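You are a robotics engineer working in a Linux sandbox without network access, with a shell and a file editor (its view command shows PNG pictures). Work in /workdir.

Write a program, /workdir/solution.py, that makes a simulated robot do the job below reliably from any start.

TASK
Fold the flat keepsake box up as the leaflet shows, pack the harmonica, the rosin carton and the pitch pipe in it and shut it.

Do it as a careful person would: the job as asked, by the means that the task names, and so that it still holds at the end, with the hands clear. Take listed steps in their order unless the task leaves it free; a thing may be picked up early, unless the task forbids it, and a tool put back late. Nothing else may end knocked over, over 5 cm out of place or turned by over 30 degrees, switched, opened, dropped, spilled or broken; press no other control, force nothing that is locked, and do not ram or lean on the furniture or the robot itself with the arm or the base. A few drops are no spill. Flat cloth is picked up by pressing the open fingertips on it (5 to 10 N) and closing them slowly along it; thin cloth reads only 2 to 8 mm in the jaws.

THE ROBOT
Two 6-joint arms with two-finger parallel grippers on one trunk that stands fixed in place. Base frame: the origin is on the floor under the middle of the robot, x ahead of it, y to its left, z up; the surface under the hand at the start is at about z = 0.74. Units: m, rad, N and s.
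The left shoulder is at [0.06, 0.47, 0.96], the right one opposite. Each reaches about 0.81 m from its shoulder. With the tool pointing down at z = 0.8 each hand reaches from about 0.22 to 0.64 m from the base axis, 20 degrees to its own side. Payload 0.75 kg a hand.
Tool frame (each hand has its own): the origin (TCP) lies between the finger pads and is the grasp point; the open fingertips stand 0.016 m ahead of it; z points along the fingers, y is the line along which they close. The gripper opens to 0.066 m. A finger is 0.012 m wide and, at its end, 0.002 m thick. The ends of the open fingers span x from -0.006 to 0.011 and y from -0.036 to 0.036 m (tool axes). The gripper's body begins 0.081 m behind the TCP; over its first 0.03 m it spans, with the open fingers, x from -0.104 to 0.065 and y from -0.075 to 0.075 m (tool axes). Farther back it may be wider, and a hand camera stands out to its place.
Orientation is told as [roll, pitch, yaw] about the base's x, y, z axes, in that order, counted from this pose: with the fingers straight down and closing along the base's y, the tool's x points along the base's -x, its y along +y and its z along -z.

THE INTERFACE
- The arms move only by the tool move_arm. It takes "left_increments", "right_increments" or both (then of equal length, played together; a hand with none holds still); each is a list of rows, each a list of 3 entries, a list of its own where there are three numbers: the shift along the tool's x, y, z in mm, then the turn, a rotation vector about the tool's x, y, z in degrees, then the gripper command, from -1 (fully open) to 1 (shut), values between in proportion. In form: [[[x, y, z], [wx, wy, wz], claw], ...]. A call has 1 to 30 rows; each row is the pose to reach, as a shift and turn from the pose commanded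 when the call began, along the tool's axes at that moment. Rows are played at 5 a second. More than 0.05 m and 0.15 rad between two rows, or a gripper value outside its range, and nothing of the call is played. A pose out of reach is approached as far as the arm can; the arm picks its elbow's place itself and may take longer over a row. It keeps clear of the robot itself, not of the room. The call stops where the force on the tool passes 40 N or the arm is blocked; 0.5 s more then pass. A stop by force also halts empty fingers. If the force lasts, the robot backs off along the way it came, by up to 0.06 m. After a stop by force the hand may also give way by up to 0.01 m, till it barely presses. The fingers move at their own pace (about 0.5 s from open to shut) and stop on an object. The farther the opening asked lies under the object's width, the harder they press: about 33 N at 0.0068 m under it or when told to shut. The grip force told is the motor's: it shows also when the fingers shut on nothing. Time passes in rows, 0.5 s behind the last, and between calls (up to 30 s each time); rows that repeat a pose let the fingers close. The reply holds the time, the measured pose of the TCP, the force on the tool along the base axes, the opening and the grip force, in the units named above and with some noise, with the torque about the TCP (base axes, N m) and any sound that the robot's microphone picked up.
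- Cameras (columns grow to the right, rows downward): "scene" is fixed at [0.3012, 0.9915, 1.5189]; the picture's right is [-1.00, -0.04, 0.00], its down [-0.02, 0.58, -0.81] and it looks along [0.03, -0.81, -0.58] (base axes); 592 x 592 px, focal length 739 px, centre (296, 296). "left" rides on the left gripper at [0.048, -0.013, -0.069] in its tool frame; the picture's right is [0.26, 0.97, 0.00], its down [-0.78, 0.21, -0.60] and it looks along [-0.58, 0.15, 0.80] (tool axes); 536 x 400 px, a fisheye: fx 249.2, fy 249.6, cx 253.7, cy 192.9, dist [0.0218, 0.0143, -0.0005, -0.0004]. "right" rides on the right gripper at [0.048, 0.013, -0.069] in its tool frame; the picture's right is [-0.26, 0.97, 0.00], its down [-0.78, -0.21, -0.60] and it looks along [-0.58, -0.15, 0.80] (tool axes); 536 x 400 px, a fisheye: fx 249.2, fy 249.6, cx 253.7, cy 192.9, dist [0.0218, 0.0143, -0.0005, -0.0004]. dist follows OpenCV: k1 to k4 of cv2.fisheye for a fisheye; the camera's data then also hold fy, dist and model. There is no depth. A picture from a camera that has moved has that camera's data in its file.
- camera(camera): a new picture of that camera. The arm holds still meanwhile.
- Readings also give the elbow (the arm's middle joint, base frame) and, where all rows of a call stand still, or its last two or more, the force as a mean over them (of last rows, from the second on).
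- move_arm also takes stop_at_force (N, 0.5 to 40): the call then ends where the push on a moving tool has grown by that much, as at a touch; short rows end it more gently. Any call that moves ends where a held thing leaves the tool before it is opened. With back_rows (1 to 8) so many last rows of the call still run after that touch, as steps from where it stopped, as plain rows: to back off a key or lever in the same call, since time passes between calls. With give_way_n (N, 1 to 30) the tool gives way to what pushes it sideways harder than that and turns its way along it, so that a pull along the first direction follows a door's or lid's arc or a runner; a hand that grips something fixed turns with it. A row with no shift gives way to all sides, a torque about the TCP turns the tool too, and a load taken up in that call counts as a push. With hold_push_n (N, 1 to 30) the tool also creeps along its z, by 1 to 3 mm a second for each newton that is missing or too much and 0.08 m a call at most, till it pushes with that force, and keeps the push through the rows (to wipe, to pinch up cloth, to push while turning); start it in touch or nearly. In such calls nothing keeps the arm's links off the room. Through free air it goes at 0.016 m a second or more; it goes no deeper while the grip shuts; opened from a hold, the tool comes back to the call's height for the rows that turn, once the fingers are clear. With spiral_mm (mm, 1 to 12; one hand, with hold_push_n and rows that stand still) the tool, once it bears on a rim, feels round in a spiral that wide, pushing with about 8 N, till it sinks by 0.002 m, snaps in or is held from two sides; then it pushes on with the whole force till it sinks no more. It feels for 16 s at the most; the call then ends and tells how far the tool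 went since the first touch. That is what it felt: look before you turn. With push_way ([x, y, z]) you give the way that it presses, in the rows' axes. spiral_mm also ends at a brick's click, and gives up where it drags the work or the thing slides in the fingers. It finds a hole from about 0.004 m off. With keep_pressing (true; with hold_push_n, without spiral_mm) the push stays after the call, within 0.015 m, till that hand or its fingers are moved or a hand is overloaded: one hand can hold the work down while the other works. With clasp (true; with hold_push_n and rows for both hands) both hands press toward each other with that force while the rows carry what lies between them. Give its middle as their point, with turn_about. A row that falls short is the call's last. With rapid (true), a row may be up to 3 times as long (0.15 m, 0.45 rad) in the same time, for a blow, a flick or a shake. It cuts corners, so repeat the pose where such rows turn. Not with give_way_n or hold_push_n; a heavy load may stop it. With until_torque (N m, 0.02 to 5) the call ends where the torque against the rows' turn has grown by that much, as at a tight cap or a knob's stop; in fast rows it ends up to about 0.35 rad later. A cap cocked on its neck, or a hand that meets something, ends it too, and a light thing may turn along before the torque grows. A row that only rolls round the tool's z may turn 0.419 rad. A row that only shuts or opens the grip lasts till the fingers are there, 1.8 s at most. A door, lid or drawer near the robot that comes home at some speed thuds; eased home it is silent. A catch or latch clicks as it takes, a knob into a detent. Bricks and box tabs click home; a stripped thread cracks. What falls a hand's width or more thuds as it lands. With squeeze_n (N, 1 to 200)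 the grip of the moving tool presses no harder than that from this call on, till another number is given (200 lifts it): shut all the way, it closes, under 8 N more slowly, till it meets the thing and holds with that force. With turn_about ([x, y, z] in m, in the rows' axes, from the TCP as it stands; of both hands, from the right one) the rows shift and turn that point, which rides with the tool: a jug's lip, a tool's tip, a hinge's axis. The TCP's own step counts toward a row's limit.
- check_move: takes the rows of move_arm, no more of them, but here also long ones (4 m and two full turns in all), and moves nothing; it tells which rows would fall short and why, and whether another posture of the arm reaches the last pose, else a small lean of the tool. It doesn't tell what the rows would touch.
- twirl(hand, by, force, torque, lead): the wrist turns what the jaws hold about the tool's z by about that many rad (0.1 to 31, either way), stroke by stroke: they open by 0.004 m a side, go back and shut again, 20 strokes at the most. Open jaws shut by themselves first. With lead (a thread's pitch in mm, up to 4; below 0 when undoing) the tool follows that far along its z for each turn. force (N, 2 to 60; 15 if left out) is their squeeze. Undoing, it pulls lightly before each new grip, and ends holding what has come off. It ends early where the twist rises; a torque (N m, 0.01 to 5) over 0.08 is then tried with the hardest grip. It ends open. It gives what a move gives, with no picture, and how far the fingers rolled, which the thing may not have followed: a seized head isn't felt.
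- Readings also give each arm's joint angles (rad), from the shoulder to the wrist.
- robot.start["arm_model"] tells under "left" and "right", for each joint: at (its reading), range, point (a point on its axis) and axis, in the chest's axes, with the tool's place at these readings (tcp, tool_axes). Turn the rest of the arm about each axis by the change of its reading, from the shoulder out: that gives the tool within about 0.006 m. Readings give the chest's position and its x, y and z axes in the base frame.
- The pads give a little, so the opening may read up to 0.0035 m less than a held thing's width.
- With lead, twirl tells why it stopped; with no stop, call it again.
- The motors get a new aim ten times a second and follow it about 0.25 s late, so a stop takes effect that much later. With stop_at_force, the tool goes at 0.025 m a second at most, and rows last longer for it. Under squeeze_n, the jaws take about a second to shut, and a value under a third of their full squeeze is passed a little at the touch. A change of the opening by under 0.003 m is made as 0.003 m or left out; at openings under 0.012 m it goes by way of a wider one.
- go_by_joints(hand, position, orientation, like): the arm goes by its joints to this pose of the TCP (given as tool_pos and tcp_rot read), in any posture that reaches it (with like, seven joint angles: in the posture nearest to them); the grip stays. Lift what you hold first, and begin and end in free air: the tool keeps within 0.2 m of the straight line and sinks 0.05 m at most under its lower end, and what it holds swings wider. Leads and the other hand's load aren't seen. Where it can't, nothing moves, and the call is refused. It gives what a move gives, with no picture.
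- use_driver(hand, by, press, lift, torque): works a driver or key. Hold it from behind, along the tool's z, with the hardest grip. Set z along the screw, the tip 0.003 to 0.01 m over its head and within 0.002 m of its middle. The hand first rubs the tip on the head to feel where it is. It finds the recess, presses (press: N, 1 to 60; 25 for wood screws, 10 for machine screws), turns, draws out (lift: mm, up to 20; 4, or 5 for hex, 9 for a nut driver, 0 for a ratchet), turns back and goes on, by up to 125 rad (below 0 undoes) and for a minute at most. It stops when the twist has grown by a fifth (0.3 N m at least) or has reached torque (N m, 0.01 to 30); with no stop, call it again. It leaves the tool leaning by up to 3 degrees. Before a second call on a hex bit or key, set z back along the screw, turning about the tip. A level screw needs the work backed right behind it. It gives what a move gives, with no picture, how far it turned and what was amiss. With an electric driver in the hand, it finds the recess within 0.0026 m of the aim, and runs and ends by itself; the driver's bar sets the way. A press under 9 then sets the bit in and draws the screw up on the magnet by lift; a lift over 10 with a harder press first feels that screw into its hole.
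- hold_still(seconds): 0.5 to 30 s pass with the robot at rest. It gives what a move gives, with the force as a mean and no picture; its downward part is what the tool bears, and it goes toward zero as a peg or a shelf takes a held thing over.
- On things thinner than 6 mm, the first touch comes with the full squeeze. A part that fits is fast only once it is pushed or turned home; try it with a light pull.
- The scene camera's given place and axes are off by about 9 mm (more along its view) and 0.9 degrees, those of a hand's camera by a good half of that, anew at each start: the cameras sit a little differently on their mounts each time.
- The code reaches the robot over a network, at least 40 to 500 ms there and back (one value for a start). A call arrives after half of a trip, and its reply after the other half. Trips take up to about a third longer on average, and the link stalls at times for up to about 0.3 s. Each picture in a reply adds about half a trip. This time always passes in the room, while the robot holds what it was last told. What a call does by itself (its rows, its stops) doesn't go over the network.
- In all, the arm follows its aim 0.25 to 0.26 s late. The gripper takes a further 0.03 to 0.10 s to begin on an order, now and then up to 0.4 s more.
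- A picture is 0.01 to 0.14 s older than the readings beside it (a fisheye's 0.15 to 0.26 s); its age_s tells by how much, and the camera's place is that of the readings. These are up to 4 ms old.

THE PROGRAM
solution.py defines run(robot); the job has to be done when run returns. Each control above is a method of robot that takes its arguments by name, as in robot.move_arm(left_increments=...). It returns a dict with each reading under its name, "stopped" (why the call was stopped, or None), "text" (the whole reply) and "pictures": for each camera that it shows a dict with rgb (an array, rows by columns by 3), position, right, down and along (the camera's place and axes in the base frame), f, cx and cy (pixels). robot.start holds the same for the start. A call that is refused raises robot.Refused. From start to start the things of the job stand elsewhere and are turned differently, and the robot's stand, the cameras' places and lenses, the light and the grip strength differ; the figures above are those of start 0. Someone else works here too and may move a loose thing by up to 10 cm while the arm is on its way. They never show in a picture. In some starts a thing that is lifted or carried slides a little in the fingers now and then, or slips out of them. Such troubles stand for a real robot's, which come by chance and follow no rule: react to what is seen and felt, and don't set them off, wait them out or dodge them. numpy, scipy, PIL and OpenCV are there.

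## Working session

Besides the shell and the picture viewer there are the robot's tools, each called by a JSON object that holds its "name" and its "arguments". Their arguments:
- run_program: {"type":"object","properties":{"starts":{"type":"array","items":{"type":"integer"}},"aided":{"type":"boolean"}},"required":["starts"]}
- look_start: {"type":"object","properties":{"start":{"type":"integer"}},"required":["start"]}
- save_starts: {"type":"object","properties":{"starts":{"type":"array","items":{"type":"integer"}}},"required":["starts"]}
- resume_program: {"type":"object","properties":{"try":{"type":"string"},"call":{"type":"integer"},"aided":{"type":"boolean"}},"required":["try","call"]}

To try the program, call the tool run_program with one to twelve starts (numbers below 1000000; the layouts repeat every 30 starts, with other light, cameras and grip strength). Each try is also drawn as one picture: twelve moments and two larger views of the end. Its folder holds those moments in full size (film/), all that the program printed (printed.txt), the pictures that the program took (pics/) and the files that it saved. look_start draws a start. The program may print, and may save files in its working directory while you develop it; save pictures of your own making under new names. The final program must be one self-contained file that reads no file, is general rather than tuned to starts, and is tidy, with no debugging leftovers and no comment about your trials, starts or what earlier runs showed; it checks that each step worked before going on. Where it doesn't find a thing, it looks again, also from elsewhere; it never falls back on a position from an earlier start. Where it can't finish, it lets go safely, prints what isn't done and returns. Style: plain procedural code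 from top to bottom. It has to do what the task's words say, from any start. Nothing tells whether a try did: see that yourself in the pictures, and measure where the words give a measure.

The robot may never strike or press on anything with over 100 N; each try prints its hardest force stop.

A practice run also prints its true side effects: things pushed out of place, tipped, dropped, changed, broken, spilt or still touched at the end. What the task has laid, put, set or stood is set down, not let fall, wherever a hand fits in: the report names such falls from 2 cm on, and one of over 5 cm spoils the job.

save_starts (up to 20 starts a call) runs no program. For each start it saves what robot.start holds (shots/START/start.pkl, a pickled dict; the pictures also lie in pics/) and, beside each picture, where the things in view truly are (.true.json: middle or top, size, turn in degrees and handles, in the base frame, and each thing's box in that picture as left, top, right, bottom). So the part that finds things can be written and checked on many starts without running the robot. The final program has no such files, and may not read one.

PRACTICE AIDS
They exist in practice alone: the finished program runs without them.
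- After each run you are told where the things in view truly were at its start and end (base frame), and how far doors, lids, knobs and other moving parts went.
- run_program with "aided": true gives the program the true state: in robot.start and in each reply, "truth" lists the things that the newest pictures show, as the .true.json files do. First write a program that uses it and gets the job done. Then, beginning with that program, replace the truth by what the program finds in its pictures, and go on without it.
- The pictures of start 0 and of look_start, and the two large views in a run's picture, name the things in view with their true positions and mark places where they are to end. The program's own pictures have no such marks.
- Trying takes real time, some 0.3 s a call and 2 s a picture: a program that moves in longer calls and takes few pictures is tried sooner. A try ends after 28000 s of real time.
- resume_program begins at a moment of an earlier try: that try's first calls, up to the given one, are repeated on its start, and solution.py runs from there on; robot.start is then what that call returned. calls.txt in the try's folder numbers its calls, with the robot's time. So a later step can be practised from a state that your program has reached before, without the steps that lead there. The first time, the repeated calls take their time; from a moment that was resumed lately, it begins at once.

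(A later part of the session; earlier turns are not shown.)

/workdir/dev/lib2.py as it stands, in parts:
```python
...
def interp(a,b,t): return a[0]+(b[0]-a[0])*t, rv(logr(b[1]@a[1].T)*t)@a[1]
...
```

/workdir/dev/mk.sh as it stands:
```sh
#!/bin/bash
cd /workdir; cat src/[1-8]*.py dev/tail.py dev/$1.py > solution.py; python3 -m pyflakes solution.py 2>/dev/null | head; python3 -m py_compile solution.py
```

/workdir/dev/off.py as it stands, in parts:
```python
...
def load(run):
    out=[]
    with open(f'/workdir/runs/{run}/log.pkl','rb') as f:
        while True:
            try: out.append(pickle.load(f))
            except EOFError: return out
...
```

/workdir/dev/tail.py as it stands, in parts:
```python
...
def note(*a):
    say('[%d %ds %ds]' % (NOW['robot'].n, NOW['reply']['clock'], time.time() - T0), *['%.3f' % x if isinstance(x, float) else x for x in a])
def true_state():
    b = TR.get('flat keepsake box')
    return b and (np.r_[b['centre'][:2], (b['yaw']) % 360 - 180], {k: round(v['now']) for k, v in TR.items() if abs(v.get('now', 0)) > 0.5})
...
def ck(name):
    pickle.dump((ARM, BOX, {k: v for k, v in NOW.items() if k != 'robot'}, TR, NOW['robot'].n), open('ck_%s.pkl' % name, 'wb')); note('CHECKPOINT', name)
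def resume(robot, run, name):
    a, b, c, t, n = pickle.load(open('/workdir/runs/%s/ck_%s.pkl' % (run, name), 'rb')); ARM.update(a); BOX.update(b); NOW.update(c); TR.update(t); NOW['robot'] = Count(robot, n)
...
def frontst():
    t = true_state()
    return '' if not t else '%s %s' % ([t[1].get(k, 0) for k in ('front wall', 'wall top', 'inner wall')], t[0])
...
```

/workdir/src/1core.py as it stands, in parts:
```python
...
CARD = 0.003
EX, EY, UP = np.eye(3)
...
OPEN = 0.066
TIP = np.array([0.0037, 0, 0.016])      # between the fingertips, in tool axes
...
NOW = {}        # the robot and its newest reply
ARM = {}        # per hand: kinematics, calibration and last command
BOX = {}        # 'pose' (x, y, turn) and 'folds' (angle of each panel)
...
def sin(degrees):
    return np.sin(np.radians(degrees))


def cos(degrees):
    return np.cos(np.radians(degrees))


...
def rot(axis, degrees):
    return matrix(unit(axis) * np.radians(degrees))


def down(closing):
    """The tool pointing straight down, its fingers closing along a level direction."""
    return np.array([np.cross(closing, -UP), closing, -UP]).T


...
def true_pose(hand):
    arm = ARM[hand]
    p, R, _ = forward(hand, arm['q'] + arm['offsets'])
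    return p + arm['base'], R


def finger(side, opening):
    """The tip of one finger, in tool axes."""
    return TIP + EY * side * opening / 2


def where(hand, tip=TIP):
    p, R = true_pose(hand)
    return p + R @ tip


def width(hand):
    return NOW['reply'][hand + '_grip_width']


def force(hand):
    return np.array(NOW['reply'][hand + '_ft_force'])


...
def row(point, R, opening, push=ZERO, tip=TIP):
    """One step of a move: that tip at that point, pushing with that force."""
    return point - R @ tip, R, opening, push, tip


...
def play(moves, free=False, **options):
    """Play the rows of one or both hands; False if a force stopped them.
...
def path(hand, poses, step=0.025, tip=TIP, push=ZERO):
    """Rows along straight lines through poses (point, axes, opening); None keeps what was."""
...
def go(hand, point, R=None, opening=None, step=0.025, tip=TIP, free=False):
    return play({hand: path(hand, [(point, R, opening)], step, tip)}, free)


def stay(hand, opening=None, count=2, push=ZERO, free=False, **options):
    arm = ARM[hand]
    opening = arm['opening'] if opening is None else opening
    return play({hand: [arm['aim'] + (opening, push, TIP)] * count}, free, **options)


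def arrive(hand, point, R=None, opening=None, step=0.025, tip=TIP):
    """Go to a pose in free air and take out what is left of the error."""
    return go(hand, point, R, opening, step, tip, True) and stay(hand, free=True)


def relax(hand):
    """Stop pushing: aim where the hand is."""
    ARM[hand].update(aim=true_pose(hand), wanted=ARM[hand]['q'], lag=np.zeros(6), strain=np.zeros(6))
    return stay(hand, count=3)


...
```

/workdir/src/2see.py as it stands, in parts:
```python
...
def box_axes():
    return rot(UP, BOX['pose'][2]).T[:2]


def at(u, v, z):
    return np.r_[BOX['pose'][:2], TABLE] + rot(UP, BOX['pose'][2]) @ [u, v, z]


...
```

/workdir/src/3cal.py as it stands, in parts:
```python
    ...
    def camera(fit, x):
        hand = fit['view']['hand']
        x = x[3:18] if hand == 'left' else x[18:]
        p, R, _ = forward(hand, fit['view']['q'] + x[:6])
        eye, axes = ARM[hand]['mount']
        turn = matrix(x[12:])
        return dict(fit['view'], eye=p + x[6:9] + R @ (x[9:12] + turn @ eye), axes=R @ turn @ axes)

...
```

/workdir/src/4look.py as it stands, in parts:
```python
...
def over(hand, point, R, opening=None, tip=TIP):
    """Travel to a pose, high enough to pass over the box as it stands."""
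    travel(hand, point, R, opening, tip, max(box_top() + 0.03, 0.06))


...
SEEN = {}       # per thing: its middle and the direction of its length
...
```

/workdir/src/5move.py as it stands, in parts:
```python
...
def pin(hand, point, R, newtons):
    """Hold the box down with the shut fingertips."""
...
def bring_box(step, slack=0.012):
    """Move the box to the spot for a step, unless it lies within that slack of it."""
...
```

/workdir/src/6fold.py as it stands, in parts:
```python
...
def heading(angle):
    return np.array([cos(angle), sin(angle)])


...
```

```bash
cd /workdir; cat src/2see.py src/4look.py
```

```text
# ---------------------------------------------------------------- the box as hinged panels

SIDES = {1: 'far', -1: 'near'}
ENDS = {1: 'front', -1: 'back'}


def mirrored(half):
    return half + [(-u, v) for u, v in half[::-1]]


def list_panels():
    """Each panel's parent, a point on its hinge, the way out from the hinge, and its flat outline."""
    panels = {
        'floor': (None, (0, 0), (0, 1), mirrored([(0.0915, -0.0965), (0.0915, 0.0967)])),
        'front wall': ('floor', (0, 0.0967), (0, 1), mirrored([(0.093, 0.0967), (0.093, 0.1477)])),
        'wall top': ('front wall', (0, 0.1477), (0, 1), mirrored([(0.0895, 0.1477), (0.0895, 0.1544)])),
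        'inner wall': ('wall top', (0, 0.1544), (0, 1), mirrored(
            [(0.0895, 0.1544), (0.0864, 0.2036), (0.0676, 0.2036), (0.0676, 0.2076), (0.034, 0.2076), (0.034, 0.2036)])),
        'back wall': ('floor', (0, -0.0965), (0, -1), mirrored([(0.093, -0.0965), (0.093, -0.1475)])),
        'lid': ('back wall', (0, -0.1475), (0, -1), mirrored([(0.087, -0.1475), (0.087, -0.33)])),
        'flap': ('lid', (0, -0.33), (0, -1), mirrored([(0.08, -0.33), (0.0695, -0.372)]))}
    wall = np.array([(0.0915, -0.0932), (0.143, -0.0932), (0.143, 0.0932), (0.0915, 0.0932)])
    ear = np.array([(0.0945, 0.0932), (0.141, 0.0932), (0.141, 0.135), (0.132, 0.1525), (0.0945, 0.1525)])
    wing = np.array([(0.087, -0.154), (0.108, -0.165), (0.12, -0.18), (0.1295, -0.2), (0.1295, -0.307),
                     (0.087, -0.3225)])
    for su, side in SIDES.items():
        panels[side + ' side'] = ('floor', (su * 0.0915, 0), (su, 0), wall * [su, 1])
        panels[side + ' wing'] = ('lid', (su * 0.087, 0), (su, 0), wing * [su, 1])
        for sv, end in ENDS.items():
            panels[f'{side} {end} ear'] = (side + ' side', (0, sv * 0.0932), (0, sv), ear * [su, sv])
    return panels


def list_rim():
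    """Points round all panels: panel number, flat place, direction of the edge, distance from a corner."""
    rim = []
    for number, (_, _, _, outline) in enumerate(PANELS.values()):
        corners = np.c_[outline, np.full(len(outline), CARD / 2)]
        for a, b in zip(corners, np.roll(corners, -1, 0)):
            length = norm(b - a)
            for share in np.linspace(0, 1, int(length / 0.005) + 2)[:-1]:
                rim.append((number, a + (b - a) * share, unit(b - a), length * min(share, 1 - share)))
    return [np.array(column) for column in zip(*rim)]


PANELS = list_panels()
RIM_PANEL, RIM_PLACE, RIM_ALONG, RIM_FROM_CORNER = list_rim()


def placed(pose, folds, flat, panel):
    """Where points of the flat layout, each on its numbered panel, are on the folded box."""
    frames = {None: (rot(UP, pose[2]), np.r_[pose[:2], TABLE])}
    for name, (parent, hinge, out, _) in PANELS.items():
        R, shift = frames[parent]
        hinge, turn = np.array([*hinge, CARD / 2]), matrix(np.radians(folds[name]) * np.array([out[1], -out[0], 0]))
        frames[name] = R @ turn, shift + R @ (hinge - turn @ hinge)
    turns, shifts = (np.array([frames[name][k] for name in PANELS])[panel] for k in (0, 1))
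    return np.einsum('nij,nj->ni', turns, flat) + shifts


def box_axes():
    return rot(UP, BOX['pose'][2]).T[:2]


def at(u, v, z):
    return np.r_[BOX['pose'][:2], TABLE] + rot(UP, BOX['pose'][2]) @ [u, v, z]


# ---------------------------------------------------------------- pictures

SHADE = 0.205       # nearer than this x the trunk shades or hides the table


def project(view, points):
    x, y, z = np.moveaxis((points - view['eye']) @ view['axes'], -1, 0)
    r = np.hypot(x, y) + 1e-12
    angle = np.arctan2(r, z)
    k, square = view['dist'], angle ** 2
    angle = angle * (1 + square * (k[0] + square * (k[1] + square * (k[2] + square * k[3]))))
    return np.stack([view['cx'] + view['f'] * angle * x / r, view['cy'] + view['fy'] * angle * y / r], -1)


def sample(image, pixels):
    return map_coordinates(image, [pixels[..., 1], pixels[..., 0]], order=1)


def nudged(view, change):
    return dict(view, eye=view['eye'] + change[:3], axes=matrix(change[3:6]) @ view['axes'])


def make_view(hand, picture):
    """A hand's picture with its camera's place and a map of how yellow, as card is, each pixel looks."""
    p, R = true_pose(hand)
    eye, axes = ARM[hand]['mount']
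    rgb = picture['rgb'].astype(np.float32)
    soft = cv2.GaussianBlur(rgb, (0, 0), 1.2) + 8
    return dict(picture, hand=hand, q=ARM[hand]['q'], opening=width(hand), eye=p + R @ eye, axes=R @ axes,
                rgb=cv2.GaussianBlur(rgb, (0, 0), 0.7), yellow=np.log(soft[..., 1] / soft[..., 2]))


def take_view(hand):
    stay(hand)
    return make_view(hand, NOW['robot'].camera(camera=hand)['pictures'][hand])


def mask_fingers(view, margin):
    """Note which pixels of that hand's camera are free of its open fingers."""
    eye, axes = ARM[view['hand']]['mount']
    blade = [(0, 0, 16), (10, 0, 16), (10, 2, 16), (0, 2, 16), (-25, 6, -54), (20, 5, -34), (20, 24, -34),
             (-25, 33, -54), (20, 33, -54), (20, 6, -54)]
    root = [(x, y, z) for x, z in ((20, -28), (28, -33), (31, -42), (28, -52), (22, -80), (-25, -80), (-27, -50))
            for y in (5, 33)]
    rows, columns = np.indices(view['yellow'].shape)
    hidden = (np.hypot(columns - view['cx'], rows - view['cy']) > 272).astype(np.uint8)
    hidden[[0, -1]] = hidden[:, [0, -1]] = 1
    share = np.linspace(0, 1, 7)[:, None, None, None]
    for side in (-1, 1):
        for corners in (blade, root):
            corners = (np.array(corners) / 1000 + EY * OPEN / 2) * [1, side, 1]
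            points = (corners[:, None] * share + corners[None] * (1 - share)).reshape(-1, 3)
            pixels = project(dict(view, eye=eye, axes=axes), points)
            cv2.fillConvexPoly(hidden, cv2.convexHull(pixels.astype(np.int32)), 1)
    ARM[view['hand']]['free'] = 1 - cv2.dilate(hidden, np.ones((2 * margin + 1,) * 2, np.uint8)).astype(np.float32)


def card_votes(view):
    """+1 where a pixel shows card, -1 where it does not, 0 where it cannot tell."""
    arm = ARM[view['hand']]
    table, card = arm['yellows']
    return np.float32(np.clip(((view['yellow'] - table) / (card - table) - 0.45) * 5, -1, 1) * arm['free'])


def table_map(view, image, low, high, cell, height=CARD):
    """An image laid onto the table, rows along x and columns along y."""
    x, y = np.meshgrid(np.arange(low[0], high[0], cell), np.arange(low[1], high[1], cell), indexing='ij')
    pixels = project(view, np.dstack([x, y, np.full(x.shape, TABLE + height)])).astype(np.float32)
    return cv2.remap(image, pixels, None, cv2.INTER_LINEAR)


def paint(shape, faces):
    image = np.zeros(shape, np.uint8)
    for face in faces:
        for number in range(len(PANELS)):
            cv2.fillPoly(image, [np.round(face[RIM_PANEL == number] * 8).astype(np.int32)], 1, shift=3)
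    return image


def silhouette(view, pose, folds):
    faces = [project(view, placed(pose, folds, RIM_PLACE + z * UP, RIM_PANEL)) for z in (-CARD / 2, CARD / 2)]
    image = paint(view['yellow'].shape, faces + [(faces[0] + faces[1]) / 2])
    return cv2.morphologyEx(image, cv2.MORPH_CLOSE, np.ones((3, 3), np.uint8)).astype(np.float32), faces


def search_pose(views, pose, folds, radius, turns):
    """The pose within that radius and those turns whose shadows on the table cover the most card."""
    cell = 0.003
    size = int(2 * radius / cell)
    shifts = np.dstack(np.indices((size, size))) * cell - radius
    scores = -600 * np.linalg.norm(shifts, axis=2) - abs(turns)[:, None, None]
    for view in views:
        rays = placed(pose, folds, RIM_PLACE, RIM_PANEL) - view['eye']
        drop = np.maximum(-rays[:, 2:], 0.04)
        shadow = (view['eye'] + rays * (view['eye'][2] - TABLE - CARD) / drop)[:, :2] - pose[:2]
        shadows = [np.clip(shadow @ rot(UP, turn)[:2, :2].T, -0.5, 0.5) for turn in turns]
        low, high = np.min(shadows, (0, 1)), np.max(shadows, (0, 1))
        votes = table_map(view, card_votes(view), pose[:2] + low - radius, pose[:2] + high + radius, cell)
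        votes[:max(0, int((SHADE - pose[0] - low[0] + radius) / cell))] = 0
        for score, outline in zip(scores, shadows):
            template = paint(((high - low) / cell).astype(int), [((outline - low) / cell)[:, ::-1]])
            score += cv2.matchTemplate(votes, template.astype(np.float32), cv2.TM_CCORR)[:size, :size]
    turn, i, j = np.unravel_index(scores.argmax(), scores.shape)
    return pose + np.r_[shifts[i, j], turns[turn]]


def search_fold(views, pose, folds, name, expected, doubt):
    """The angle of one panel at which the box covers the most card."""
    angles = np.arange(max(expected - 3 * doubt, -45 if name.endswith('ear') else 0), min(expected + 3 * doubt, 120), 3)
    scores = -8 * ((angles - expected) / doubt) ** 2
    for view in views:
        votes = card_votes(view)
        scores += [(votes * silhouette(view, pose, dict(folds, **{name: angle}))[0]).sum() for angle in angles]
    return angles[scores.argmax()]


def find_edges(view, pose, folds, window):
    """The box's outline points, with the nearest step from card to no card and whether there is one."""
    image, (below, above) = silhouette(view, pose, folds)
    along = project(view, placed(pose, folds, RIM_PLACE + 0.001 * RIM_ALONG, RIM_PANEL)) - (below + above) / 2
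    out = unit(along[:, ::-1] * [1, -1] + 1e-9)
    out *= np.where(sample(image, above + 5 * out) > sample(image, above - 5 * out), -1, 1)[:, None]
    top_first = ((above - below) * out).sum(1) > 0
    edge = np.where(top_first[:, None], above, below)
    free = ARM[view['hand']]['free']
    keep = (RIM_FROM_CORNER > 0.003) & (sample(image, edge - 1.5 * out) > 0.5)
    keep &= placed(pose, folds, RIM_PLACE, RIM_PANEL)[:, 0] > SHADE
    for distance in (1.7, 5):
        keep &= sample(image, edge + distance * out) < 0.3
    for distance in (-3, 3):
        keep &= sample(free, edge + distance * out) > 0.99
    edge, out = edge[keep], out[keep]
    offsets = np.arange(-window - 4, window + 4.1, 0.5)
    lines = edge[:, None] + offsets[:, None] * out[:, None]
    votes = np.cumsum(sample(card_votes(view), lines), 1)
    step = (2 * votes[:, 8:-8] - votes[:, :-16] - votes[:, 16:]) / 16
    index = (step - 0.3 * abs(offsets[8:-8]) / window).argmax(1)
    found = step[np.arange(len(step)), index] > 0.52
    rough = edge + offsets[8 + index, None] * out
    offsets = np.arange(-4, 4.1, 0.25)
    lines = rough[:, None] + offsets[:, None] * out[:, None]
    colours = np.dstack([sample(view['rgb'][..., k], lines) for k in range(3)])
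    contrast = colours[:, :6].mean(1) - colours[:, -6:].mean(1)
    profile = (colours * contrast[:, None]).sum(2)
    slope = profile[:, :-4] - profile[:, 4:]
    slope = np.maximum(slope - 0.5 * slope.max(1, keepdims=True), 0) + 1e-9
    seen = rough + (slope @ offsets[2:-2] / slope.sum(1))[:, None] * out
    flat = RIM_PLACE[keep] + top_first[keep, None] * UP * CARD / 2
    return dict(flat=flat, panel=RIM_PANEL[keep], seen=seen, out=out, found=found)


def misses(view, pose, folds, edges):
    """By how many pixels each outline point lies off the step found for it."""
    pixels = project(view, placed(pose, folds, edges['flat'], edges['panel']))
    return ((pixels - edges['seen']) * edges['out']).sum(1) * edges['found']


def fit_box(views, pose, folds, doubts, slack=(0.001, 0.004), windows=(10, 6, 3, 3)):
    """Fit the pose and the folds that are in doubt (name: degrees) to the outline in these views."""
    spread = np.r_[0.02, 0.02, 10, list(doubts.values()), np.tile(np.repeat(slack, 3), len(views))]

    def states(x):
        changed = dict(folds, **{name: folds[name] + change for name, change in zip(doubts, x[3:])})
        return [(nudged(view, own), pose + x[:3], changed) for view, own in zip(views, x[3 + len(doubts):].reshape(-1, 6))]

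    def residuals(x):
        return np.concatenate([misses(*state, own) for state, own in zip(states(x), edges)])

    x = np.zeros(len(spread))
    for window in windows:
        edges = [find_edges(*state, window) for state in states(x)]
        x, error = adjust(residuals, x, spread, max(window / 4, 1))
    for state, own in zip(states(x), edges):
        own['found'] &= abs(misses(*state, own)) < 2
    found = np.concatenate([own['found'] for own in edges])
    return dict(zip(('view', 'pose', 'folds'), states(x)[0]), edges=edges[0], share=found.sum() / (len(found) + 10),
                error=error[:3], doubts=dict(zip(doubts, error[3:])), all=list(zip(states(x), edges)))


def read_box(views, doubts, turn):
    """Find the box near where it was, turned by up to that much, and measure the folds in doubt."""
    pose, folds = BOX['pose'], dict(BOX['folds'])
    doubts = dict({name: 2 for name in PANELS if abs(folds[name]) > 2 and not (name.endswith('ear') and folds[name] > 66)}, **doubts)
    for radius, turns in ((0.13, np.arange(-turn, turn + 1, 3)), (0.02, np.arange(-3, 3.1, 1.5))):
        pose = search_pose(views, pose, folds, radius, turns)
        for name, doubt in doubts.items():
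            if doubt >= 8:
                folds[name] = search_fold(views, pose, folds, name, BOX['folds'][name], doubt)
    return fit_box(views, pose, folds, {name: min(doubt, 10) for name, doubt in doubts.items()})


# ---------------------------------------------------------------- calibration on the flat blank

FLAT = dict.fromkeys(PANELS, 0.0)


def find_blank(view, guess, radius, turns):
    """Fit the flat blank to a view whose camera is only roughly known."""
    pose = search_pose([view], guess, FLAT, radius, turns)
    return fit_box([view], pose, FLAT, {}, (0.01, 0.06), (24, 16, 10, 6, 3, 3))


def guess_yellows(view, low, high):
    """A first idea of how yellow table and card are, from a part of the table that shows both."""
    seen = table_map(view, ARM[view['hand']]['free'], low, high, 0.004) > 0.99
    ARM[view['hand']]['yellows'] = np.percentile(table_map(view, view['yellow'], low, high, 0.004)[seen], [12, 85])


def learn_yellows(fit):
    view = fit['view']
    image = silhouette(view, fit['pose'], FLAT)[0]
    free = ARM[view['hand']]['free'] > 0
    around = cv2.dilate(image, np.ones((31, 31))) > cv2.dilate(image, np.ones((7, 7)))
    ARM[view['hand']]['yellows'] = [np.median(view['yellow'][free & part]) for part in (around, image > 0)]


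def point_camera(hand, eye, target, across, signs=(1, -1), clear=0.12):
    """Bring the camera as near to that place as the arm allows, the picture's long side along across."""
    arm = ARM[hand]
    home = np.array([0.35, 0.25 if hand == 'left' else -0.3, eye[2]])
    for share in np.linspace(0, 1, 15):
        place, options = eye + (home - eye) * share, []
        for sign in signs:
            R = down(sign * across)
            gaze, wanted = R @ unit(np.array([-0.2, 0, 1])), unit(target - place)
            R = matrix(np.cross(gaze, wanted) / np.sinc(np.arccos(min(gaze @ wanted, 1)) / np.pi)) @ R
            point = place + R @ (TIP - arm['mount'][0])
            q = posture(hand, point - R @ TIP, R)
            if reachable(hand, [(point, R)]) and q[2] > 0.55:
                options.append((abs(q - arm['q']).max(), point, R))
        if options:
            return travel(hand, *min(options, key=lambda option: option[0])[1:], OPEN, clear=clear)
    raise RuntimeError(f'the {hand} camera cannot be pointed at {np.round(target, 2)}')


# ---------------------------------------------------------------- looking at the box

def box_top():
    return placed(BOX['pose'], BOX['folds'], RIM_PLACE, RIM_PANEL)[:, 2].max() - TABLE


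def over(hand, point, R, opening=None, tip=TIP):
    """Travel to a pose, high enough to pass over the box as it stands."""
    travel(hand, point, R, opening, tip, max(box_top() + 0.03, 0.06))


def look(hand, eyes, target, doubts=None, height=0.33):
    """Measure the box's pose and the folds in doubt from eyes (u, v); look from elsewhere if that fails."""
    for du, dv, dz, turn in ((0, 0, 0, 12), (0.03, -0.03, 0.04, 24), (-0.03, 0.04, 0.06, 45), (0.02, 0.02, -0.04, 45)):
        views = []
        for u, v in eyes:
            point_camera(hand, at(u + du, v + dv, height + dz), at(*target, 0), box_axes()[1], clear=box_top() + 0.035)
            views.append(take_view(hand))
        fit = read_box(views, doubts or {}, turn)
        moved = norm(fit['pose'][:2] - BOX['pose'][:2])
        noted(fit, doubts)
        if fit['share'] > 0.6 and fit['error'][:2].max() < 0.003:
            BOX.update(pose=fit['pose'], folds=fit['folds'])
            if moved < 0.05:
                return
        elif fit['share'] > 0.4:
            BOX['pose'] = fit['pose']
    raise RuntimeError('the box was lost from sight')


def look_over(hand, doubts=None):
    look(hand, [(0, -0.03)], (0, -0.04), doubts)


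def look_at_fold(hand, name, doubt, others=None):
    """Look at a panel from inside and outside its hinge, which between them show any angle."""
    _, hinge, out, outline = PANELS[name]
    out, middle = np.array(out), np.mean(outline, 0)
    middle = middle + out * (out @ (hinge - middle))
    eyes = sorted([middle - 0.17 * out, middle + 0.08 * out], key=lambda eye: norm(at(*eye, 0) - where(hand)))
    look(hand, eyes, 0.6 * middle - [0, 0.02], dict(others or {}, **{name: doubt}))
    return BOX['folds'][name]


# ---------------------------------------------------------------- looking for the things to pack

THINGS = {      # length, width, grip in N, place (u, v) in the box
    'harmonica': (0.1, 0.027, 20, (0.036, 0)),
    'rosin carton': (0.052, 0.034, 8, (-0.025, -0.045)),
    'pitch pipe': (0.054, 0.054, 15, (-0.022, 0.025))}
THICK = 0.018
SEEN = {}       # per thing: its middle and the direction of its length


def thing_votes(view, name):
    """+1 where a pixel has that thing's colour, -1 where it has not, 0 where the fingers are."""
    free = ARM[view['hand']]['free']
    red, green, blue = np.moveaxis(np.log(view['rgb'] + 8), 2, 0)
    bare = table_map(view, card_votes(view), (0.25, -0.1), (0.55, 0.35), 0.005) < -0.9
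    redder, yellower, lighter = [tint - np.median(table_map(view, tint, (0.25, -0.1), (0.55, 0.35), 0.005)[bare])
                                 for tint in (red - green, green - blue, green)]
    margin = {'harmonica': np.min([lighter - 0.25, 3 * (0.09 - yellower), -2 * (redder + 0.06)], 0),
              'rosin carton': yellower - redder - 0.38,
              'pitch pipe': redder - 0.28}[name]
    lettering = np.ones((9, 9) if name == 'pitch pipe' else (3, 3))
    return cv2.morphologyEx(np.float32(np.clip(margin * 8, -1, 1)), cv2.MORPH_CLOSE, lettering) * free


def match_thing(views, name, low, high, cell):
    """How well, where and how turned a thing's shape best matches its colour in that part of the table."""
    length, breadth = THINGS[name][:2]
    height = THICK * (0.7 if name == 'rosin carton' else 1)
    votes = sum(table_map(view, thing_votes(view, name), low, high, cell, height) for view in views)
    votes /= np.maximum(sum(table_map(view, ARM[view['hand']]['free'], low, high, cell, height) for view in views), 1)
    half = int((length / 2 + 0.02) / cell)
    grid = np.dstack(np.mgrid[-half:half + 1, -half:half + 1]) * cell
    best = (-np.inf, None, None)
    for turn in range(0, 180, 3) if length > breadth else [0]:
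        axes = rot(UP, turn)
        outside = (abs(grid @ axes[:2, :2]) - [length / 2, breadth / 2]).max(2)
        if length == breadth:
            outside = np.linalg.norm(grid, axis=2) - length / 2
        core = np.clip(0.2 - outside / 0.004, 0, 1)
        ring = np.clip((0.013 - outside) / 0.004, 0, 1) - core
        scores = cv2.filter2D(votes, -1, np.float32(core / core.sum() - ring / ring.sum()) / 2)
        if scores.max() > best[0]:
            place = low + np.array(np.unravel_index(scores.argmax(), scores.shape)) * cell
            best = scores.max(), np.r_[place, TABLE], axes[:, 0]
    return best


def survey_things(names, height=0.37):
    """Look over the table on the left and note where each thing most likely lies."""
    views = []
    for eye, target, across in (((0.3, 0.2), (0.33, 0.19), EY), ((0.42, 0.22), (0.55, 0.19), EY),
                                ((0.4, 0.36), (0.45, 0.25), EX), ((0.4, 0.2), (0.45, 0.08), EX),
                                ((0.3, 0.1), (0.34, 0), EY)):
        point_camera('left', np.r_[eye, TABLE + height], np.r_[target, TABLE], across, (1,), box_top() + 0.035)
        views.append(take_view('left'))
    for name in names:
        score, *SEEN[name] = match_thing(views, name, np.array([0.18, -0.2]), np.array([0.76, 0.5]), 0.003)
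        note('survey', name, score, SEEN[name][0])


def find_thing(name):
    """Look at a thing from right above where it was, and over the whole table if it is not there."""
    for height in (0, 0.37, 0.3, 0.42):
        if height:
            survey_things([name], height)
        for _ in range(2):
            middle = SEEN[name][0]
            point_camera('left', middle + 0.27 * UP, middle, EY, clear=box_top() + 0.035)
            score, *place = match_thing([take_view('left')], name, middle[:2] - 0.15, middle[:2] + 0.15, 0.0015)
            note('hover', name, score, place[0], TR.get(name, {}).get('centre'))
            if score < 0.55:
                break
            SEEN[name] = place
            if norm(place[0] - middle) < 0.04:
                return
    raise RuntimeError(f'the {name} was not found')
```

```bash
cd /workdir; cat src/7pack.py src/8shut.py
```

```text
# ---------------------------------------------------------------- picking and placing

def grasps(name, middle, along, goal, closing):
    """Pairs of tool axes to take a thing and to set it down with, the best first."""
    length, breadth = THINGS[name][:2]
    toward = unit((ARM['left']['shoulder'] - middle) * [1, 1, 0])
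    others = [SEEN[other][0] + SEEN[other][1] * share * (THINGS[other][0] - THINGS[other][1])
              for other in SEEN if other != name for share in (-0.5, 0, 0.5)]
    options = []
    for turn in range(0, 360, 180 if length > breadth else 30):
        across = rot(UP, turn) @ np.cross(UP, along)
        room = min([norm(middle + side * across * 0.04 - other) for side in SIDES for other in others] + [0.05])
        for lean in (16, 24, 8, 30):
            for sign in (-1, 1):
                cost = abs(lean - 17) - 20 * np.cross(UP, across) @ toward - 1500 * room + sign
                options.append((cost, rot(across, -lean) @ down(sign * across), rot(closing, -lean) @ down(sign * closing)))
    for _, start, end in sorted(options, key=lambda option: option[0]):
        if all(reachable('left', [(point + z * UP, R) for z in (0, 0.04)]) for point, R in ((middle, start), (goal, end))):
            return start, end
    return None


def draw_nearer(name):
    """Slide a thing that lies too far off toward the shoulder, with the fingertips on its top."""
    hand, (middle, along) = 'left', SEEN[name]
    toward = unit((ARM[hand]['shoulder'] - middle) * [1, 1, 0])
    sideways, top = np.cross(UP, toward), middle + THICK * UP - 0.003 * toward
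    way = first_reachable(hand, [[(top + toward * distance + z * UP, rot(sideways, lean) @ down(sign * sideways))
                                  for distance, z in ((0, 0.015), (0, 0), (0.13, 0))]
                                 for lean in range(24, 49, 6) for sign in (-1, 1)], f'the {name}')
    over(hand, *way[0], 0)
    stay(hand, free=True)
    go(hand, top, step=0.004)
    press(hand, 9)
    play({hand: path(hand, [way[-1] + (0,)], 0.008, push=3 * toward - 9 * UP)})
    note('drawn', force(hand), (where(hand) - way[-1][0]) * 1000)
    lift(hand, 0.05)
    SEEN[name] = [middle + 0.11 * toward, along]


def holds(name):
    return abs(width('left') - THINGS[name][1] + 0.001) < 0.005


def carry(name, goal, closing):
    """Take a thing and set it down at the goal, the fingers closing that way; False if that failed."""
    hand, arm = 'left', ARM['left']
    _, breadth, grip, _ = THINGS[name]
    find_thing(name)
    axes = grasps(name, *SEEN[name], goal, closing)
    if not axes:
        draw_nearer(name)
        return False
    middle = SEEN[name][0]
    over(hand, middle + 0.06 * UP, axes[0], OPEN)
    score, closer, _ = match_thing([take_view(hand)], name, middle[:2] - 0.09, middle[:2] + 0.09, 0.001)
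    note('closer', name, score, (closer - middle) * 1000)
    if score < 0.35 or norm(closer - middle) > 0.02:
        return False
    if score > 0.6:
        middle = closer
    arrive(hand, middle + 0.028 * UP, opening=min(breadth + 0.02, OPEN))
    go(hand, middle + 0.005 * UP, step=0.008)
    stay(hand, 0, 6, squeeze_n=grip)
    note('grip', name, 'w %.1f' % (width(hand) * 1000))
    arm['carrying'] = holds(name)
    if arm['carrying']:
        travel(hand, goal + 0.075 * UP, axes[1], clear=0.08)
        arm['carrying'] = holds(name) and stay(hand, free=True) and go(hand, goal + 0.017 * UP, step=0.012, free=True)
    done = arm['carrying'] and holds(name)
    arm['carrying'] = False
    if done:
        go(hand, goal + 0.005 * UP, step=0.004)
        SEEN[name] = [np.r_[goal[:2], TABLE], np.cross(UP, closing)]
    note('carried', name, done, 'w %.1f' % (width(hand) * 1000))
    stay(hand, min(breadth + 0.01, OPEN), 3)
    lift(hand, 0.08)
    return done


def in_the_way(name):
    middle, along = SEEN[name]
    length, breadth = THINGS[name][:2]
    ends = [middle + along * side * (length - breadth) / 2 for side in SIDES]
    return any(end[0] - breadth / 2 < 0.5 and end[1] - breadth / 2 < 0.095 for end in ends)


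def make_room():
    """Put aside the things that lie where the box has to go."""
    survey_things(THINGS)
    for name in THINGS:
        for _ in range(5):
            if not in_the_way(name):
                break
            places = [np.array([x, y, TABLE]) for x in np.arange(0.3, 0.5, 0.02) for y in np.arange(0.19, 0.31, 0.02)]
            goal = max(places, key=lambda place: min([norm(place - SEEN[other][0]) for other in THINGS if other != name] + [0.13]))
            carry(name, goal, EX)
        else:
            raise RuntimeError(f'the {name} could not be put aside')
    park('left')
    look_over('right')


def is_packed(name):
    u, v = box_axes() @ (SEEN[name][0] - at(0, 0, 0))
    return max(abs(u), abs(v)) < 0.08


def pack():
    for name, (_, _, _, place) in THINGS.items():
        for _ in range(7):
            if is_packed(name):
                break
            carry(name, at(*place, CARD), box_axes()[0])
        else:
            raise RuntimeError(f'the {name} could not be packed')


# ---------------------------------------------------------------- the lid

def on_lid(u, swing, along, off):
    """A point along the lid from its hinge and off its outer face, the lid swung up that far from flat."""
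    v, z = 0.051 * heading(180 - min(swing, 90)) + along * heading(180 - swing) + off * heading(270 - swing)
    return at(u, v - 0.0965, z + CARD / 2)


def lid_swing():
    return BOX['folds']['back wall'] + BOX['folds']['lid']


def look_at_lid(hand, doubt, wings=3):
    doubts = {'back wall': doubt, 'lid': doubt, 'flap': 5, 'far wing': wings, 'near wing': wings}
    look(hand, [(-0.12, -0.05), (0.12, 0.02)], (0, -0.07), doubts, max(0.33, box_top() + 0.16))


def start_lid():
    """Lift the lid by a wing, so that it rests high enough for a hand to get under it."""
    hand = 'right'
    for turn in range(4):
        if lid_swing() > 15:
            return
        bring_box('lid')
        withdraw('right')
        U = box_axes()[0]
        pin('left', at(-0.03, -0.02, CARD), rot(U, -25) @ down(U), 22)
        u = 0.087 + 0.028 * cos(BOX['folds']['far wing'])
        way = [(on_lid(u, swing, 0.065, -0.02), rot(U, -0.4 * swing) @ down(-U), None)
               for swing in np.r_[np.linspace(max(lid_swing(), 0), 94 + 4 * turn, 19), np.linspace(94, 55, 7)]]
        over(hand, way[0][0] + 0.05 * UP, way[0][1], 0.035)
        arrive(hand, way[0][0], step=0.012)
        stay(hand, 0, 4, squeeze_n=20)
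        note('wing w %.1f' % (width(hand) * 1000))
        play({hand: path(hand, way)})
        stay(hand, 0.03, 3)
        go(hand, way[-1][0] + rot(U, -45) @ UP * 0.05)
        BOX['folds'].update({'back wall': 18, 'lid': 2})
        withdraw('right', 'left')
        look_at_lid(hand, 10)
    raise RuntimeError('the lid does not stay off the table')


def pushing(swing, along=0.14, off=0.004, u=0, twist=0, opening=0):
    """A pose of the right hand with one fingertip on the lid's outer face."""
    U, V = box_axes()
    R = rot(UP * sin(swing) - V * cos(swing), -twist) @ rot(U, np.clip(160 - swing, 15, min(70, 36 + swing))) @ down(U)
    return on_lid(u, swing, along, off) - R[:, 1] * opening / 2, R, opening


def push_lid_up():
    """With the left hand on the front wall, push back wall and lid up until the lid leans over the box."""
    hand, swing, U = 'right', lid_swing(), box_axes()[0]
    withdraw('right')
    pin('left', at(0, 0.093, 0.056), rot(U, -45) @ down(U), 14)
    travel(hand, *pushing(swing, 0.22, 0.04), clear=box_top() + 0.05)
    arrive(hand, *pushing(swing, off=0.03))
    for swings in np.array_split(np.linspace(swing, 121, 33), 3):
        play({hand: path(hand, [pushing(each) for each in swings])}, True)
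        note('   push', swings[-1], lidst())


def stand_lid():
    start_lid()
    bring_box('shut', 0.007)
    push_lid_up()
    play({'right': path('right', [pushing(swing) for swing in range(120, 24, -4)] + [pushing(28, 0.22, 0.02)])})
    BOX['folds'].update({'back wall': 37, 'lid': 8})
    park('right', box_top() + 0.05)
    lift('left', 0.04)
    look_at_lid('left', 10)


def together(left, right, squeeze=ZERO):
    """Move both hands through their poses in step, pushing toward each other with that force."""
    rows = dict(left=path('left', left, push=-squeeze), right=path('right', right, push=squeeze))
    count = max(map(len, rows.values()))
    play({hand: [own[((k + 1) * len(own) - 1) // count] for k in range(count)] for hand, own in rows.items()}, True)
    note('   both', lidst(), *[(true_pose(k)[0] - ARM[k]['aim'][0]) * 1000 for k in HANDS])


def enter_wings():
    """Press both wings in and bring the lid down between the hands till they are inside the box."""
    U, V = box_axes()
    slant = U * cos(54) + V * sin(54)

    def far(swing, u):
        return on_lid(u, swing, 0.135, -0.024), rot(np.cross(UP, slant), 54) @ down(np.cross(slant, UP)), 0

    def near(swing, u, off=0.004):
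        return pushing(swing, off=off, u=0.061 - u, twist=22, opening=OPEN)

    push_lid_up()
    play({'right': path('right', [pushing(121, u=-0.056, opening=OPEN), near(121, 0.117)])}, True)
    lift('left', 0.02)
    point, R, _ = far(121, 0.12)
    go('left', point + 0.07 * V + 0.005 * U, R)
    go('left', point, free=True)
    together([far(121, 0.105)], [near(121, 0.105)])
    for u in (0.09, 0.08):
        together([far(121, u)], [near(121, u)], 5 * U)
    for swing in range(128, 153, 8):
        together([far(swing - 4, 0.08), far(swing, 0.08)], [near(swing - 4, 0.08), near(swing, 0.08)], 5 * U)
    together([far(152, 0.105)], [near(152, 0.105)])
    together([far(152, 0.125)], [near(152, 0.105, 0.04)])
    go('left', where('left') + 0.08 * V + 0.03 * UP)
    BOX['folds'].update({'back wall': 91, 'lid': 61, 'far wing': 88, 'near wing': 88})
    park('right', 0.24)


def tuck_flap():
    """Lower the lid, push the flap in behind the front wall, and press the lid home."""
    U, swing = box_axes()[0], min(lid_swing(), 160)
    R = rot(U, -56) @ down(U)
    over('left', at(0, 0.17, 0.09), rot(U, -30) @ down(U), 0)
    arrive('left', at(0, 0.135, 0.08), R)
    over('right', *pushing(swing, off=0.03))
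    stay('right', free=True)
    together([(at(0, 0.118, 0.073), R, 0)], [pushing(each) for each in np.linspace(swing + 2, 163.5, 4)])
    go('left', at(0, 0.079, 0.073), step=0.008)
    note('   tucked', lidst())
    play({'right': path('right', [pushing(each) for each in (165, 167, 169, 171)])})
    go('left', at(0, 0.13, 0.08))
    note('   away', lidst())
    play({'right': path('right', [pushing(each) for each in (173, 175, 177, 179, 180)])})
    press('right', 10)
    note('   home', lidst(), where('right'), force('right'))
    BOX['folds'].update({'lid': 85})
    withdraw('right', 'left')


def shut():
    for _ in range(5):
        if lid_swing() < 140:
            bring_box('shut', 0.012)
            enter_wings()
            look_at_lid('left', 15, 12)
        else:
            tuck_flap()
            look('right', [(-0.16, 0), (0.16, 0)], (0, 0), {'lid': 10, 'flap': 8}, 0.22)
            if lid_swing() > 175:
                return
    raise RuntimeError('the lid does not stay shut')
```

```bash
cd /workdir; cat runs/067_start29/notes.txt | cut -c1-220; ls runs/067_start29
```

```text
[823 1479s 2256s] stroke wall top rest 0 behind 6 lean 27 w 43 reached 0/150 SLIP  true 0.300 foot -3.5 [0, 0, 1] [ 0.379 -0.269  1.   ]
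[832 1499s 2281s] look 0.89 [ 0.38  -0.268  1.526] [1.015 1.218 0.526] top=-0~1.9/0
[852 1533s 2339s] stroke wall top rest 0 behind 6 lean 47 w 45 reached 0/150   true 0.700 foot -2.5 [0, 1, 49] [ 0.384 -0.279  5.   ]
[861 1553s 2365s] look 0.89 [ 0.383 -0.28   3.911] [ 0.725  0.952 -0.089] top=17~1.8/0
[872 1574s 2394s] look 0.85 [ 0.317 -0.155  0.712] [-0.679  3.306 -0.288] top=17~1.8/0
[872 1574s 2394s] CHECKPOINT lifted
[884 1596s 2420s]    roll [ 7. 30.] [2, 6, 34] [ 0.319 -0.157  1.   ] [ 0.551 -1.328  2.851] w 0.0
[885 1598s 2422s]    roll [20. 44.] [13, 11, 45] [ 0.319 -0.157  1.   ] [ 0.709 -1.226  1.245] w 0.0
[886 1599s 2424s]    roll [36. 44.] [29, 12, 46] [ 0.319 -0.157  1.   ] [0.461 0.55  0.135] w 5.4
[887 1600s 2426s]    roll [52. 44.] [48, 11, 42] [ 0.319 -0.157  1.   ] [-0.357 -0.781  1.648] w 18.0
[888 1602s 2428s]    roll [68. 44.] [65, 10, 41] [ 0.319 -0.157  1.   ] [-2.104 -1.468  1.73 ] w 29.5
[889 1603s 2430s]    roll [85. 44.] [81, 10, 41] [ 0.319 -0.157  1.   ] [-1.752 -1.438  0.878] w 34.2
[890 1605s 2433s]    roll [90. 56.] [90, 10, 43] [ 0.319 -0.157  1.   ] [-1.851 -2.04   2.672] w 44.6
[891 1606s 2436s]    roll [90. 74.] [92, 13, 54] [ 0.319 -0.157  1.   ] [-1.485 -1.926  2.798] w 51.1
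[892 1608s 2438s]    roll [90. 92.] [90, 14, 79] [ 0.319 -0.157  1.   ] [-1.396 -0.817 -1.557] w 55.4
[893 1609s 2441s]    roll [ 90. 110.] [91, 11, 96] [ 0.319 -0.157  1.   ] [-0.243  0.67  -0.164] w 52.2
   ODD 894 ['stopped in row 3 (left hand): the held thing left the tool; the commanded pose is now the measured one'] [[-1.7, 1.4, 1.3], [0.2, 0.6, 0.8]]
   ODD 895 ['stopped in row 1 (left hand): the held thing left the tool; the commanded pose is now the measured one'] [[2.4, -6.6, 0.6], [0.3, -1.1, -1.3]]
[895 1613s 2446s]    roll [ 90. 128.] [90, 9, 111] [ 0.319 -0.158  1.   ] [0. 0. 0.] w 41.8
[896 1615s 2449s]    roll [ 90. 146.] [90, 14, 114] [ 0.319 -0.158  1.   ] [-0.751 -2.991  9.294] w 33.8
[897 1617s 2451s]    roll [ 90. 164.] [90, 22, 117] [ 0.319 -0.159  1.   ] [-0.573 -6.003 11.503] w 28.4
[898 1618s 2454s]    roll [ 90 180] [90, 34, 118] [ 0.318 -0.156  1.   ] [-1.072 -5.036 11.788] w 21.6
[899 1621s 2458s] rolled w 12.6 [90, 46, 124] [ 0.318 -0.157  0.   ] [-10.404  91.564  28.442]
[899 1621s 2458s] CHECKPOINT rolled
[901 1622s 2463s] relaxed [91, 55, 122] [ 0.319 -0.158  0.   ] [-10.514  92.209  27.625] [ 1.8 -5.3 -6.4] 0.009
[902 1624s 2465s] opened [90, 45, 122] [ 0.318 -0.157  0.   ] [-11.258  91.236  30.901] [-3.5 13.2 -5.2] 0.014
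[903 1625s 2467s] opened [90, 40, 121] [ 0.318 -0.158  0.   ] [-11.686  89.458  32.805] [ 0.7 -2.1 -2.8] 0.017
[904 1627s 2469s] opened [87, 37, 105] [ 0.318 -0.157  0.   ] [-12.19   87.021  35.937] [-0.2  2.5 -1.4] 0.030
calls.txt
ck_lifted.pkl
ck_rolled.pkl
film
film.png
log.pkl
notes.txt
pics
printed.txt
s_open.png
s_rolled.png
solution.py
```

```bash
cd /workdir; cat dev/ed.py; cat > dev/x6.py <<'EOF'
def raise_front():
    """Push one slanting fingertip against the inner wall's edge and swing the whole front up with it."""
    hand, V, opening = 'left', box_axes()[1], 0.04
    hinge, tip = at(-0.01, 0.0967, CARD / 2), finger(1, opening)
    R = rot(np.cross(UP, V), 40) @ down(V)
    over(hand, hinge + 0.119 * V + 0.04 * UP, R, opening, tip)
    arrive(hand, hinge + 0.119 * V + 0.012 * UP, tip=tip)
    go(hand, hinge + 0.119 * V, step=0.004, tip=tip)
    def st(tag): note('   ', tag, frontst(), rot(UP, -BOX['pose'][2]) @ (where(hand, tip) - at(0, 0, 0)) * 1000, force(hand))
    play({hand: [row(hinge + 0.119 * V, R, opening, -UP * n, tip) for n in (3, 6, 8, 8)]}); st('down')
    rows = [row(hinge + v * V, R, opening, -7 * UP - 5 * V, tip) for v in np.linspace(0.119, 0.107, 5)]
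    rows += [row(hinge + 0.107 * V, R, opening, -6 * UP - n * V, tip) for n in (9, 13, 16, 16)]
    play({hand: rows}); st('pushed')
    for angles in ((0, 1, 2), (4, 6, 8), (11, 14, 17), (21, 25, 30), (36, 42, 48), (54, 60, 66), (72, 78, 84)):
        rows = []
        for a in angles:
            along, up = V * cos(a) + UP * sin(a), UP * cos(a) - V * sin(a)
            rows.append(row(hinge + along * np.interp(a, [10, 40], [0.107, 0.095]), R, opening, -along * np.interp(a, [10, 30], [14, 0]) + up * min(4, a), tip))
        play({hand: rows}); st(a)
    play({hand: path(hand, [(hinge + V * 0.085 + UP * 0.065, None, None), (hinge + V * 0.125 + UP * 0.05, None, None)], tip=tip)}); st('back')

def roll_wall():
    hand, V = 'left', box_axes()[1]
    hinge, folds = at(-0.01, 0.0967, CARD / 2), BOX['folds']

    def rolled(wall, fold, aside=0):
        slope, top = wall + fold, np.interp(fold, [0, 26, 105, 155, 180], [0, 14, 92, 92, 65])
        edge = 0.051 * heading(wall) + 0.0067 * heading(wall + top) + 0.0492 * heading(slope)
        short = np.interp(slope, [75, 95, 125, 160], [0.012, 0.02, 0.02, 0.012])
        v, z = edge - short * heading(max(slope, 75)) + CARD * heading(max(slope, 75) - 90)
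        lean = np.clip((262 - slope) * 0.55, -3, 40)
        R = rot(np.cross(UP, V), lean) @ rot(V, -min(22, (40 - lean) * 0.7)) @ down(V)
        to_wall = np.clip((CARD - v * sin(wall) + z * cos(wall)) / sin(wall + lean), 0.008, OPEN)
        opening = to_wall if fold >= 50 else np.clip((fold - 20) * 0.001, 0, to_wall)
        push = np.interp(fold, [12, 26], [4, 9]) * (UP * cos(slope) - V * sin(slope)) * (fold < 140)
        return row(hinge + V * (v + aside) + UP * max(z, 0.002), R, opening, push, finger(-1, opening))

    wall, fold = max(folds['front wall'], 0), folds['wall top'] + folds['inner wall']
    p, R, opening = rolled(wall, fold, 0.015)[:3]
    arrive(hand, p + R @ TIP, R, opening, step=0.01)
    bias = ARM[hand]['bias']
    way = [(angle, fold + 12) for angle in np.linspace(wall, 90, 12)]
    way += [(90, angle) for angle in np.arange(fold + 18, 180, 6)] + [(90, 180)]
    for first in range(0, len(way), 3):
        rows = [rolled(*angles) for angles in way[first:first + 3]]
        play({hand: rows}, squeeze_n=200)
        note('   roll', np.round(way[first:first + 3][-1]), frontst(), (true_pose(hand)[0] - ARM[hand]['aim'][0]) * 1000, 'w %.1f' % (width(hand) * 1000), force(hand))
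    play({hand: [rows[-1][:2] + (0,) + rows[-1][3:]] * 4})
    ARM[hand]['bias'] = bias
    note('rolled w %.1f' % (width(hand) * 1000), frontst(), rot(UP, -BOX['pose'][2]) @ (where(hand) - at(0, 0, 0)) * 1000, NOW['reply']['left_finger_force'])
    return 0.005 < width(hand) < 0.013

def snap(tag, cam='scene'):
    cv2.imwrite('s_%s.png' % tag, NOW['robot'].camera(camera=cam)['pictures'][cam]['rgb'][..., ::-1])
def inbox(h): return rot(UP, -BOX['pose'][2]) @ (where(h) - at(0, 0, 0)) * 1000
def run(robot):
    x = robot.start['clock']
    name = min(('066_start29', '066_start24', '066_start7'), key=lambda r: abs(pickle.load(open('/workdir/runs/%s/ck_ears.pkl' % r, 'rb'))[2]['reply']['clock'] - x))
    resume(robot, name, 'ears'); SEEN.update(NOW['seen'])
    bring_box('front wall')
    U, V = box_axes()
    pin('right', at(0, -0.03, CARD), rot(U, 30) @ down(-U), 22)
    raise_front(); snap('raised')
    BOX['folds']['front wall'] = true_state()[1].get('front wall', 0)
    if BOX['folds']['front wall'] < 15: return
    held = roll_wall(); ck('rolled'); snap('rolled')
    relax('left'); note('relaxed', frontst(), inbox('left'), force('left'), width('left'))
    for w in (0.013, 0.018, 0.03, 0.05):
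        stay('left', w, 3); note('opened', frontst(), inbox('left'), force('left'), width('left'))
    snap('open')
EOF
dev/mk.sh x6
```

```text
import re
def sub(f,a,b):
    f='/workdir/src/'+f; s=open(f).read(); assert s.count(a)==1,(f,a,s.count(a)); open(f,'w').write(s.replace(a,b))
def func(f,name,new):
    f='/workdir/src/'+f; s=open(f).read(); i=s.index('def %s('%name); j=re.search(r'\n\n\n|\n*\Z',s[i:]).start()+i
    open(f,'w').write(s[:i]+new.strip('\n')+s[j:])
```

{"name": "resume_program", "arguments": {"try": "066_start29", "call": 807, "aided": true}}

```text
start 29: the program ran to its end; ended at 1511 s after 35 calls; force stops 0; side effects: flat box is still touched; picture: runs/068_start29/film.png
truly, at the start (base frame, m): flat keepsake box middle [0.396, -0.224, 0.741], turned 149.0 degrees; harmonica middle [0.529, 0.191, 0.749], turned -8.0 degrees; flat keepsake box inside top [0.395, -0.226, 0.743], turned 149.0 degrees; rosin carton middle [0.288, 0.107, 0.749], turned 131.0 degrees; pitch pipe middle [0.398, 0.121, 0.748], turned -25.0 degrees; flat keepsake box left side middle [0.496, -0.284, 0.741], turned to 0.0 degrees (shut 90.0, open 0.0); flat keepsake box back wall middle [0.333, -0.33, 0.741], turned to -0.0 degrees (shut 90.0, open 0.0); flat keepsake box left back ear middle [0.434, -0.389, 0.741], turned to 0.0 degrees (shut 90.0, open 0.0); flat keepsake box front wall middle [0.458, -0.119, 0.741], turned to -0.0 degrees (shut 90.0, open 0.0); flat keepsake box right side middle [0.295, -0.165, 0.741], turned to 0.0 degrees (shut 90.0, open 0.0); flat keepsake box left front ear middle [0.559, -0.179, 0.741], turned to -0.0 degrees (shut 90.0, open 0.0); flat keepsake box wall top middle [0.473, -0.094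, 0.741], turned to -0.0 degrees (shut 90.0, open 0.0); flat keepsake box right back ear middle [0.233, -0.269, 0.741], turned to 0.0 degrees (shut 90.0, open 0.0); flat keepsake box inner wall middle [0.487, -0.07, 0.741], turned to 0.0 degrees (shut 90.0, open 0.0); flat keepsake box right front ear middle [0.357, -0.059, 0.741], turned to -0.0 degrees (shut 90.0, open 0.0); flat keepsake box lid middle [0.273, -0.43, 0.741], turned to 0.0 degrees (shut 90.0, open 0.0)
truly, at the end (base frame, m): flat keepsake box middle [0.318, -0.156, 0.741], turned -180.0 degrees; harmonica middle [0.529, 0.191, 0.749], turned -8.0 degrees; flat keepsake box inside top [0.318, -0.158, 0.743], turned -180.0 degrees; rosin carton middle [0.299, 0.212, 0.749], turned 90.0 degrees; pitch pipe middle [0.398, 0.121, 0.748], turned -25.0 degrees; flat keepsake box inner wall middle [0.318, 0.024, 0.742], turned to 0.4 degrees (shut 90.0, open 0.0); flat keepsake box right back ear middle [0.253, -0.243, 0.768], turned to 103.0 degrees (shut 90.0, open 0.0); flat keepsake box left back ear middle [0.383, -0.246, 0.77], turned to 95.7 degrees (shut 90.0, open 0.0); flat keepsake box back wall middle [0.318, -0.278, 0.741], turned to 0.0 degrees (shut 90.0, open 0.0); flat keepsake box wall top middle [0.318, -0.005, 0.742], turned to 0.4 degrees (shut 90.0, open 0.0); flat keepsake box left side middle [0.412, -0.156, 0.767], turned to 84.6 degrees (shut 90.0, open 0.0); flat keepsake box right side middle [0.225, -0.156, 0.767], turned to 87.0 degrees (shut 90.0, open 0.0); flat keepsake box front wall middle [0.318, -0.034, 0.742], turned to 0.1 degrees (shut 90.0, open 0.0); flat keepsake box right front ear middle [0.254, -0.057, 0.768], turned to 79.2 degrees (shut 90.0, open 0.0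); flat keepsake box left front ear middle [0.383, -0.057, 0.77], turned to 78.9 degrees (shut 90.0, open 0.0); flat keepsake box lid middle [0.318, -0.395, 0.741], turned to -0.0 degrees (shut 90.0, open 0.0)
truly, parts that move: flat keepsake box left side turns from 90 (shut) to 0 (open) degrees: 0 at the start, 0 to 89.1 on the way, 84.6 at the end; flat keepsake box back wall turns from 90 (shut) to 0 (open) degrees: -0 at the start, -0.4 to 0.2 on the way, 0 at the end; flat keepsake box left back ear turns from 90 (shut) to 0 (open) degrees: 0 at the start, 0 to 95.7 on the way, 95.7 at the end; flat keepsake box front wall turns from 90 (shut) to 0 (open) degrees: -0 at the start, -0.9 to 0.1 on the way, 0.1 at the end; flat keepsake box right side turns from 90 (shut) to 0 (open) degrees: 0 at the start, 0 to 87.1 on the way, 87 at the end; flat keepsake box left front ear turns from 90 (shut) to 0 (open) degrees: -0 at the start, -0 to 79 on the way, 78.9 at the end; flat keepsake box wall top turns from 90 (shut) to 0 (open) degrees: -0 at the start, -0 to 0.4 on the way, 0.4 at the end; flat keepsake box right back ear turns from 90 (shut) to 0 (open) degrees: 0 at the start, 0 to 103.2 on the way, 103 at the end
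```

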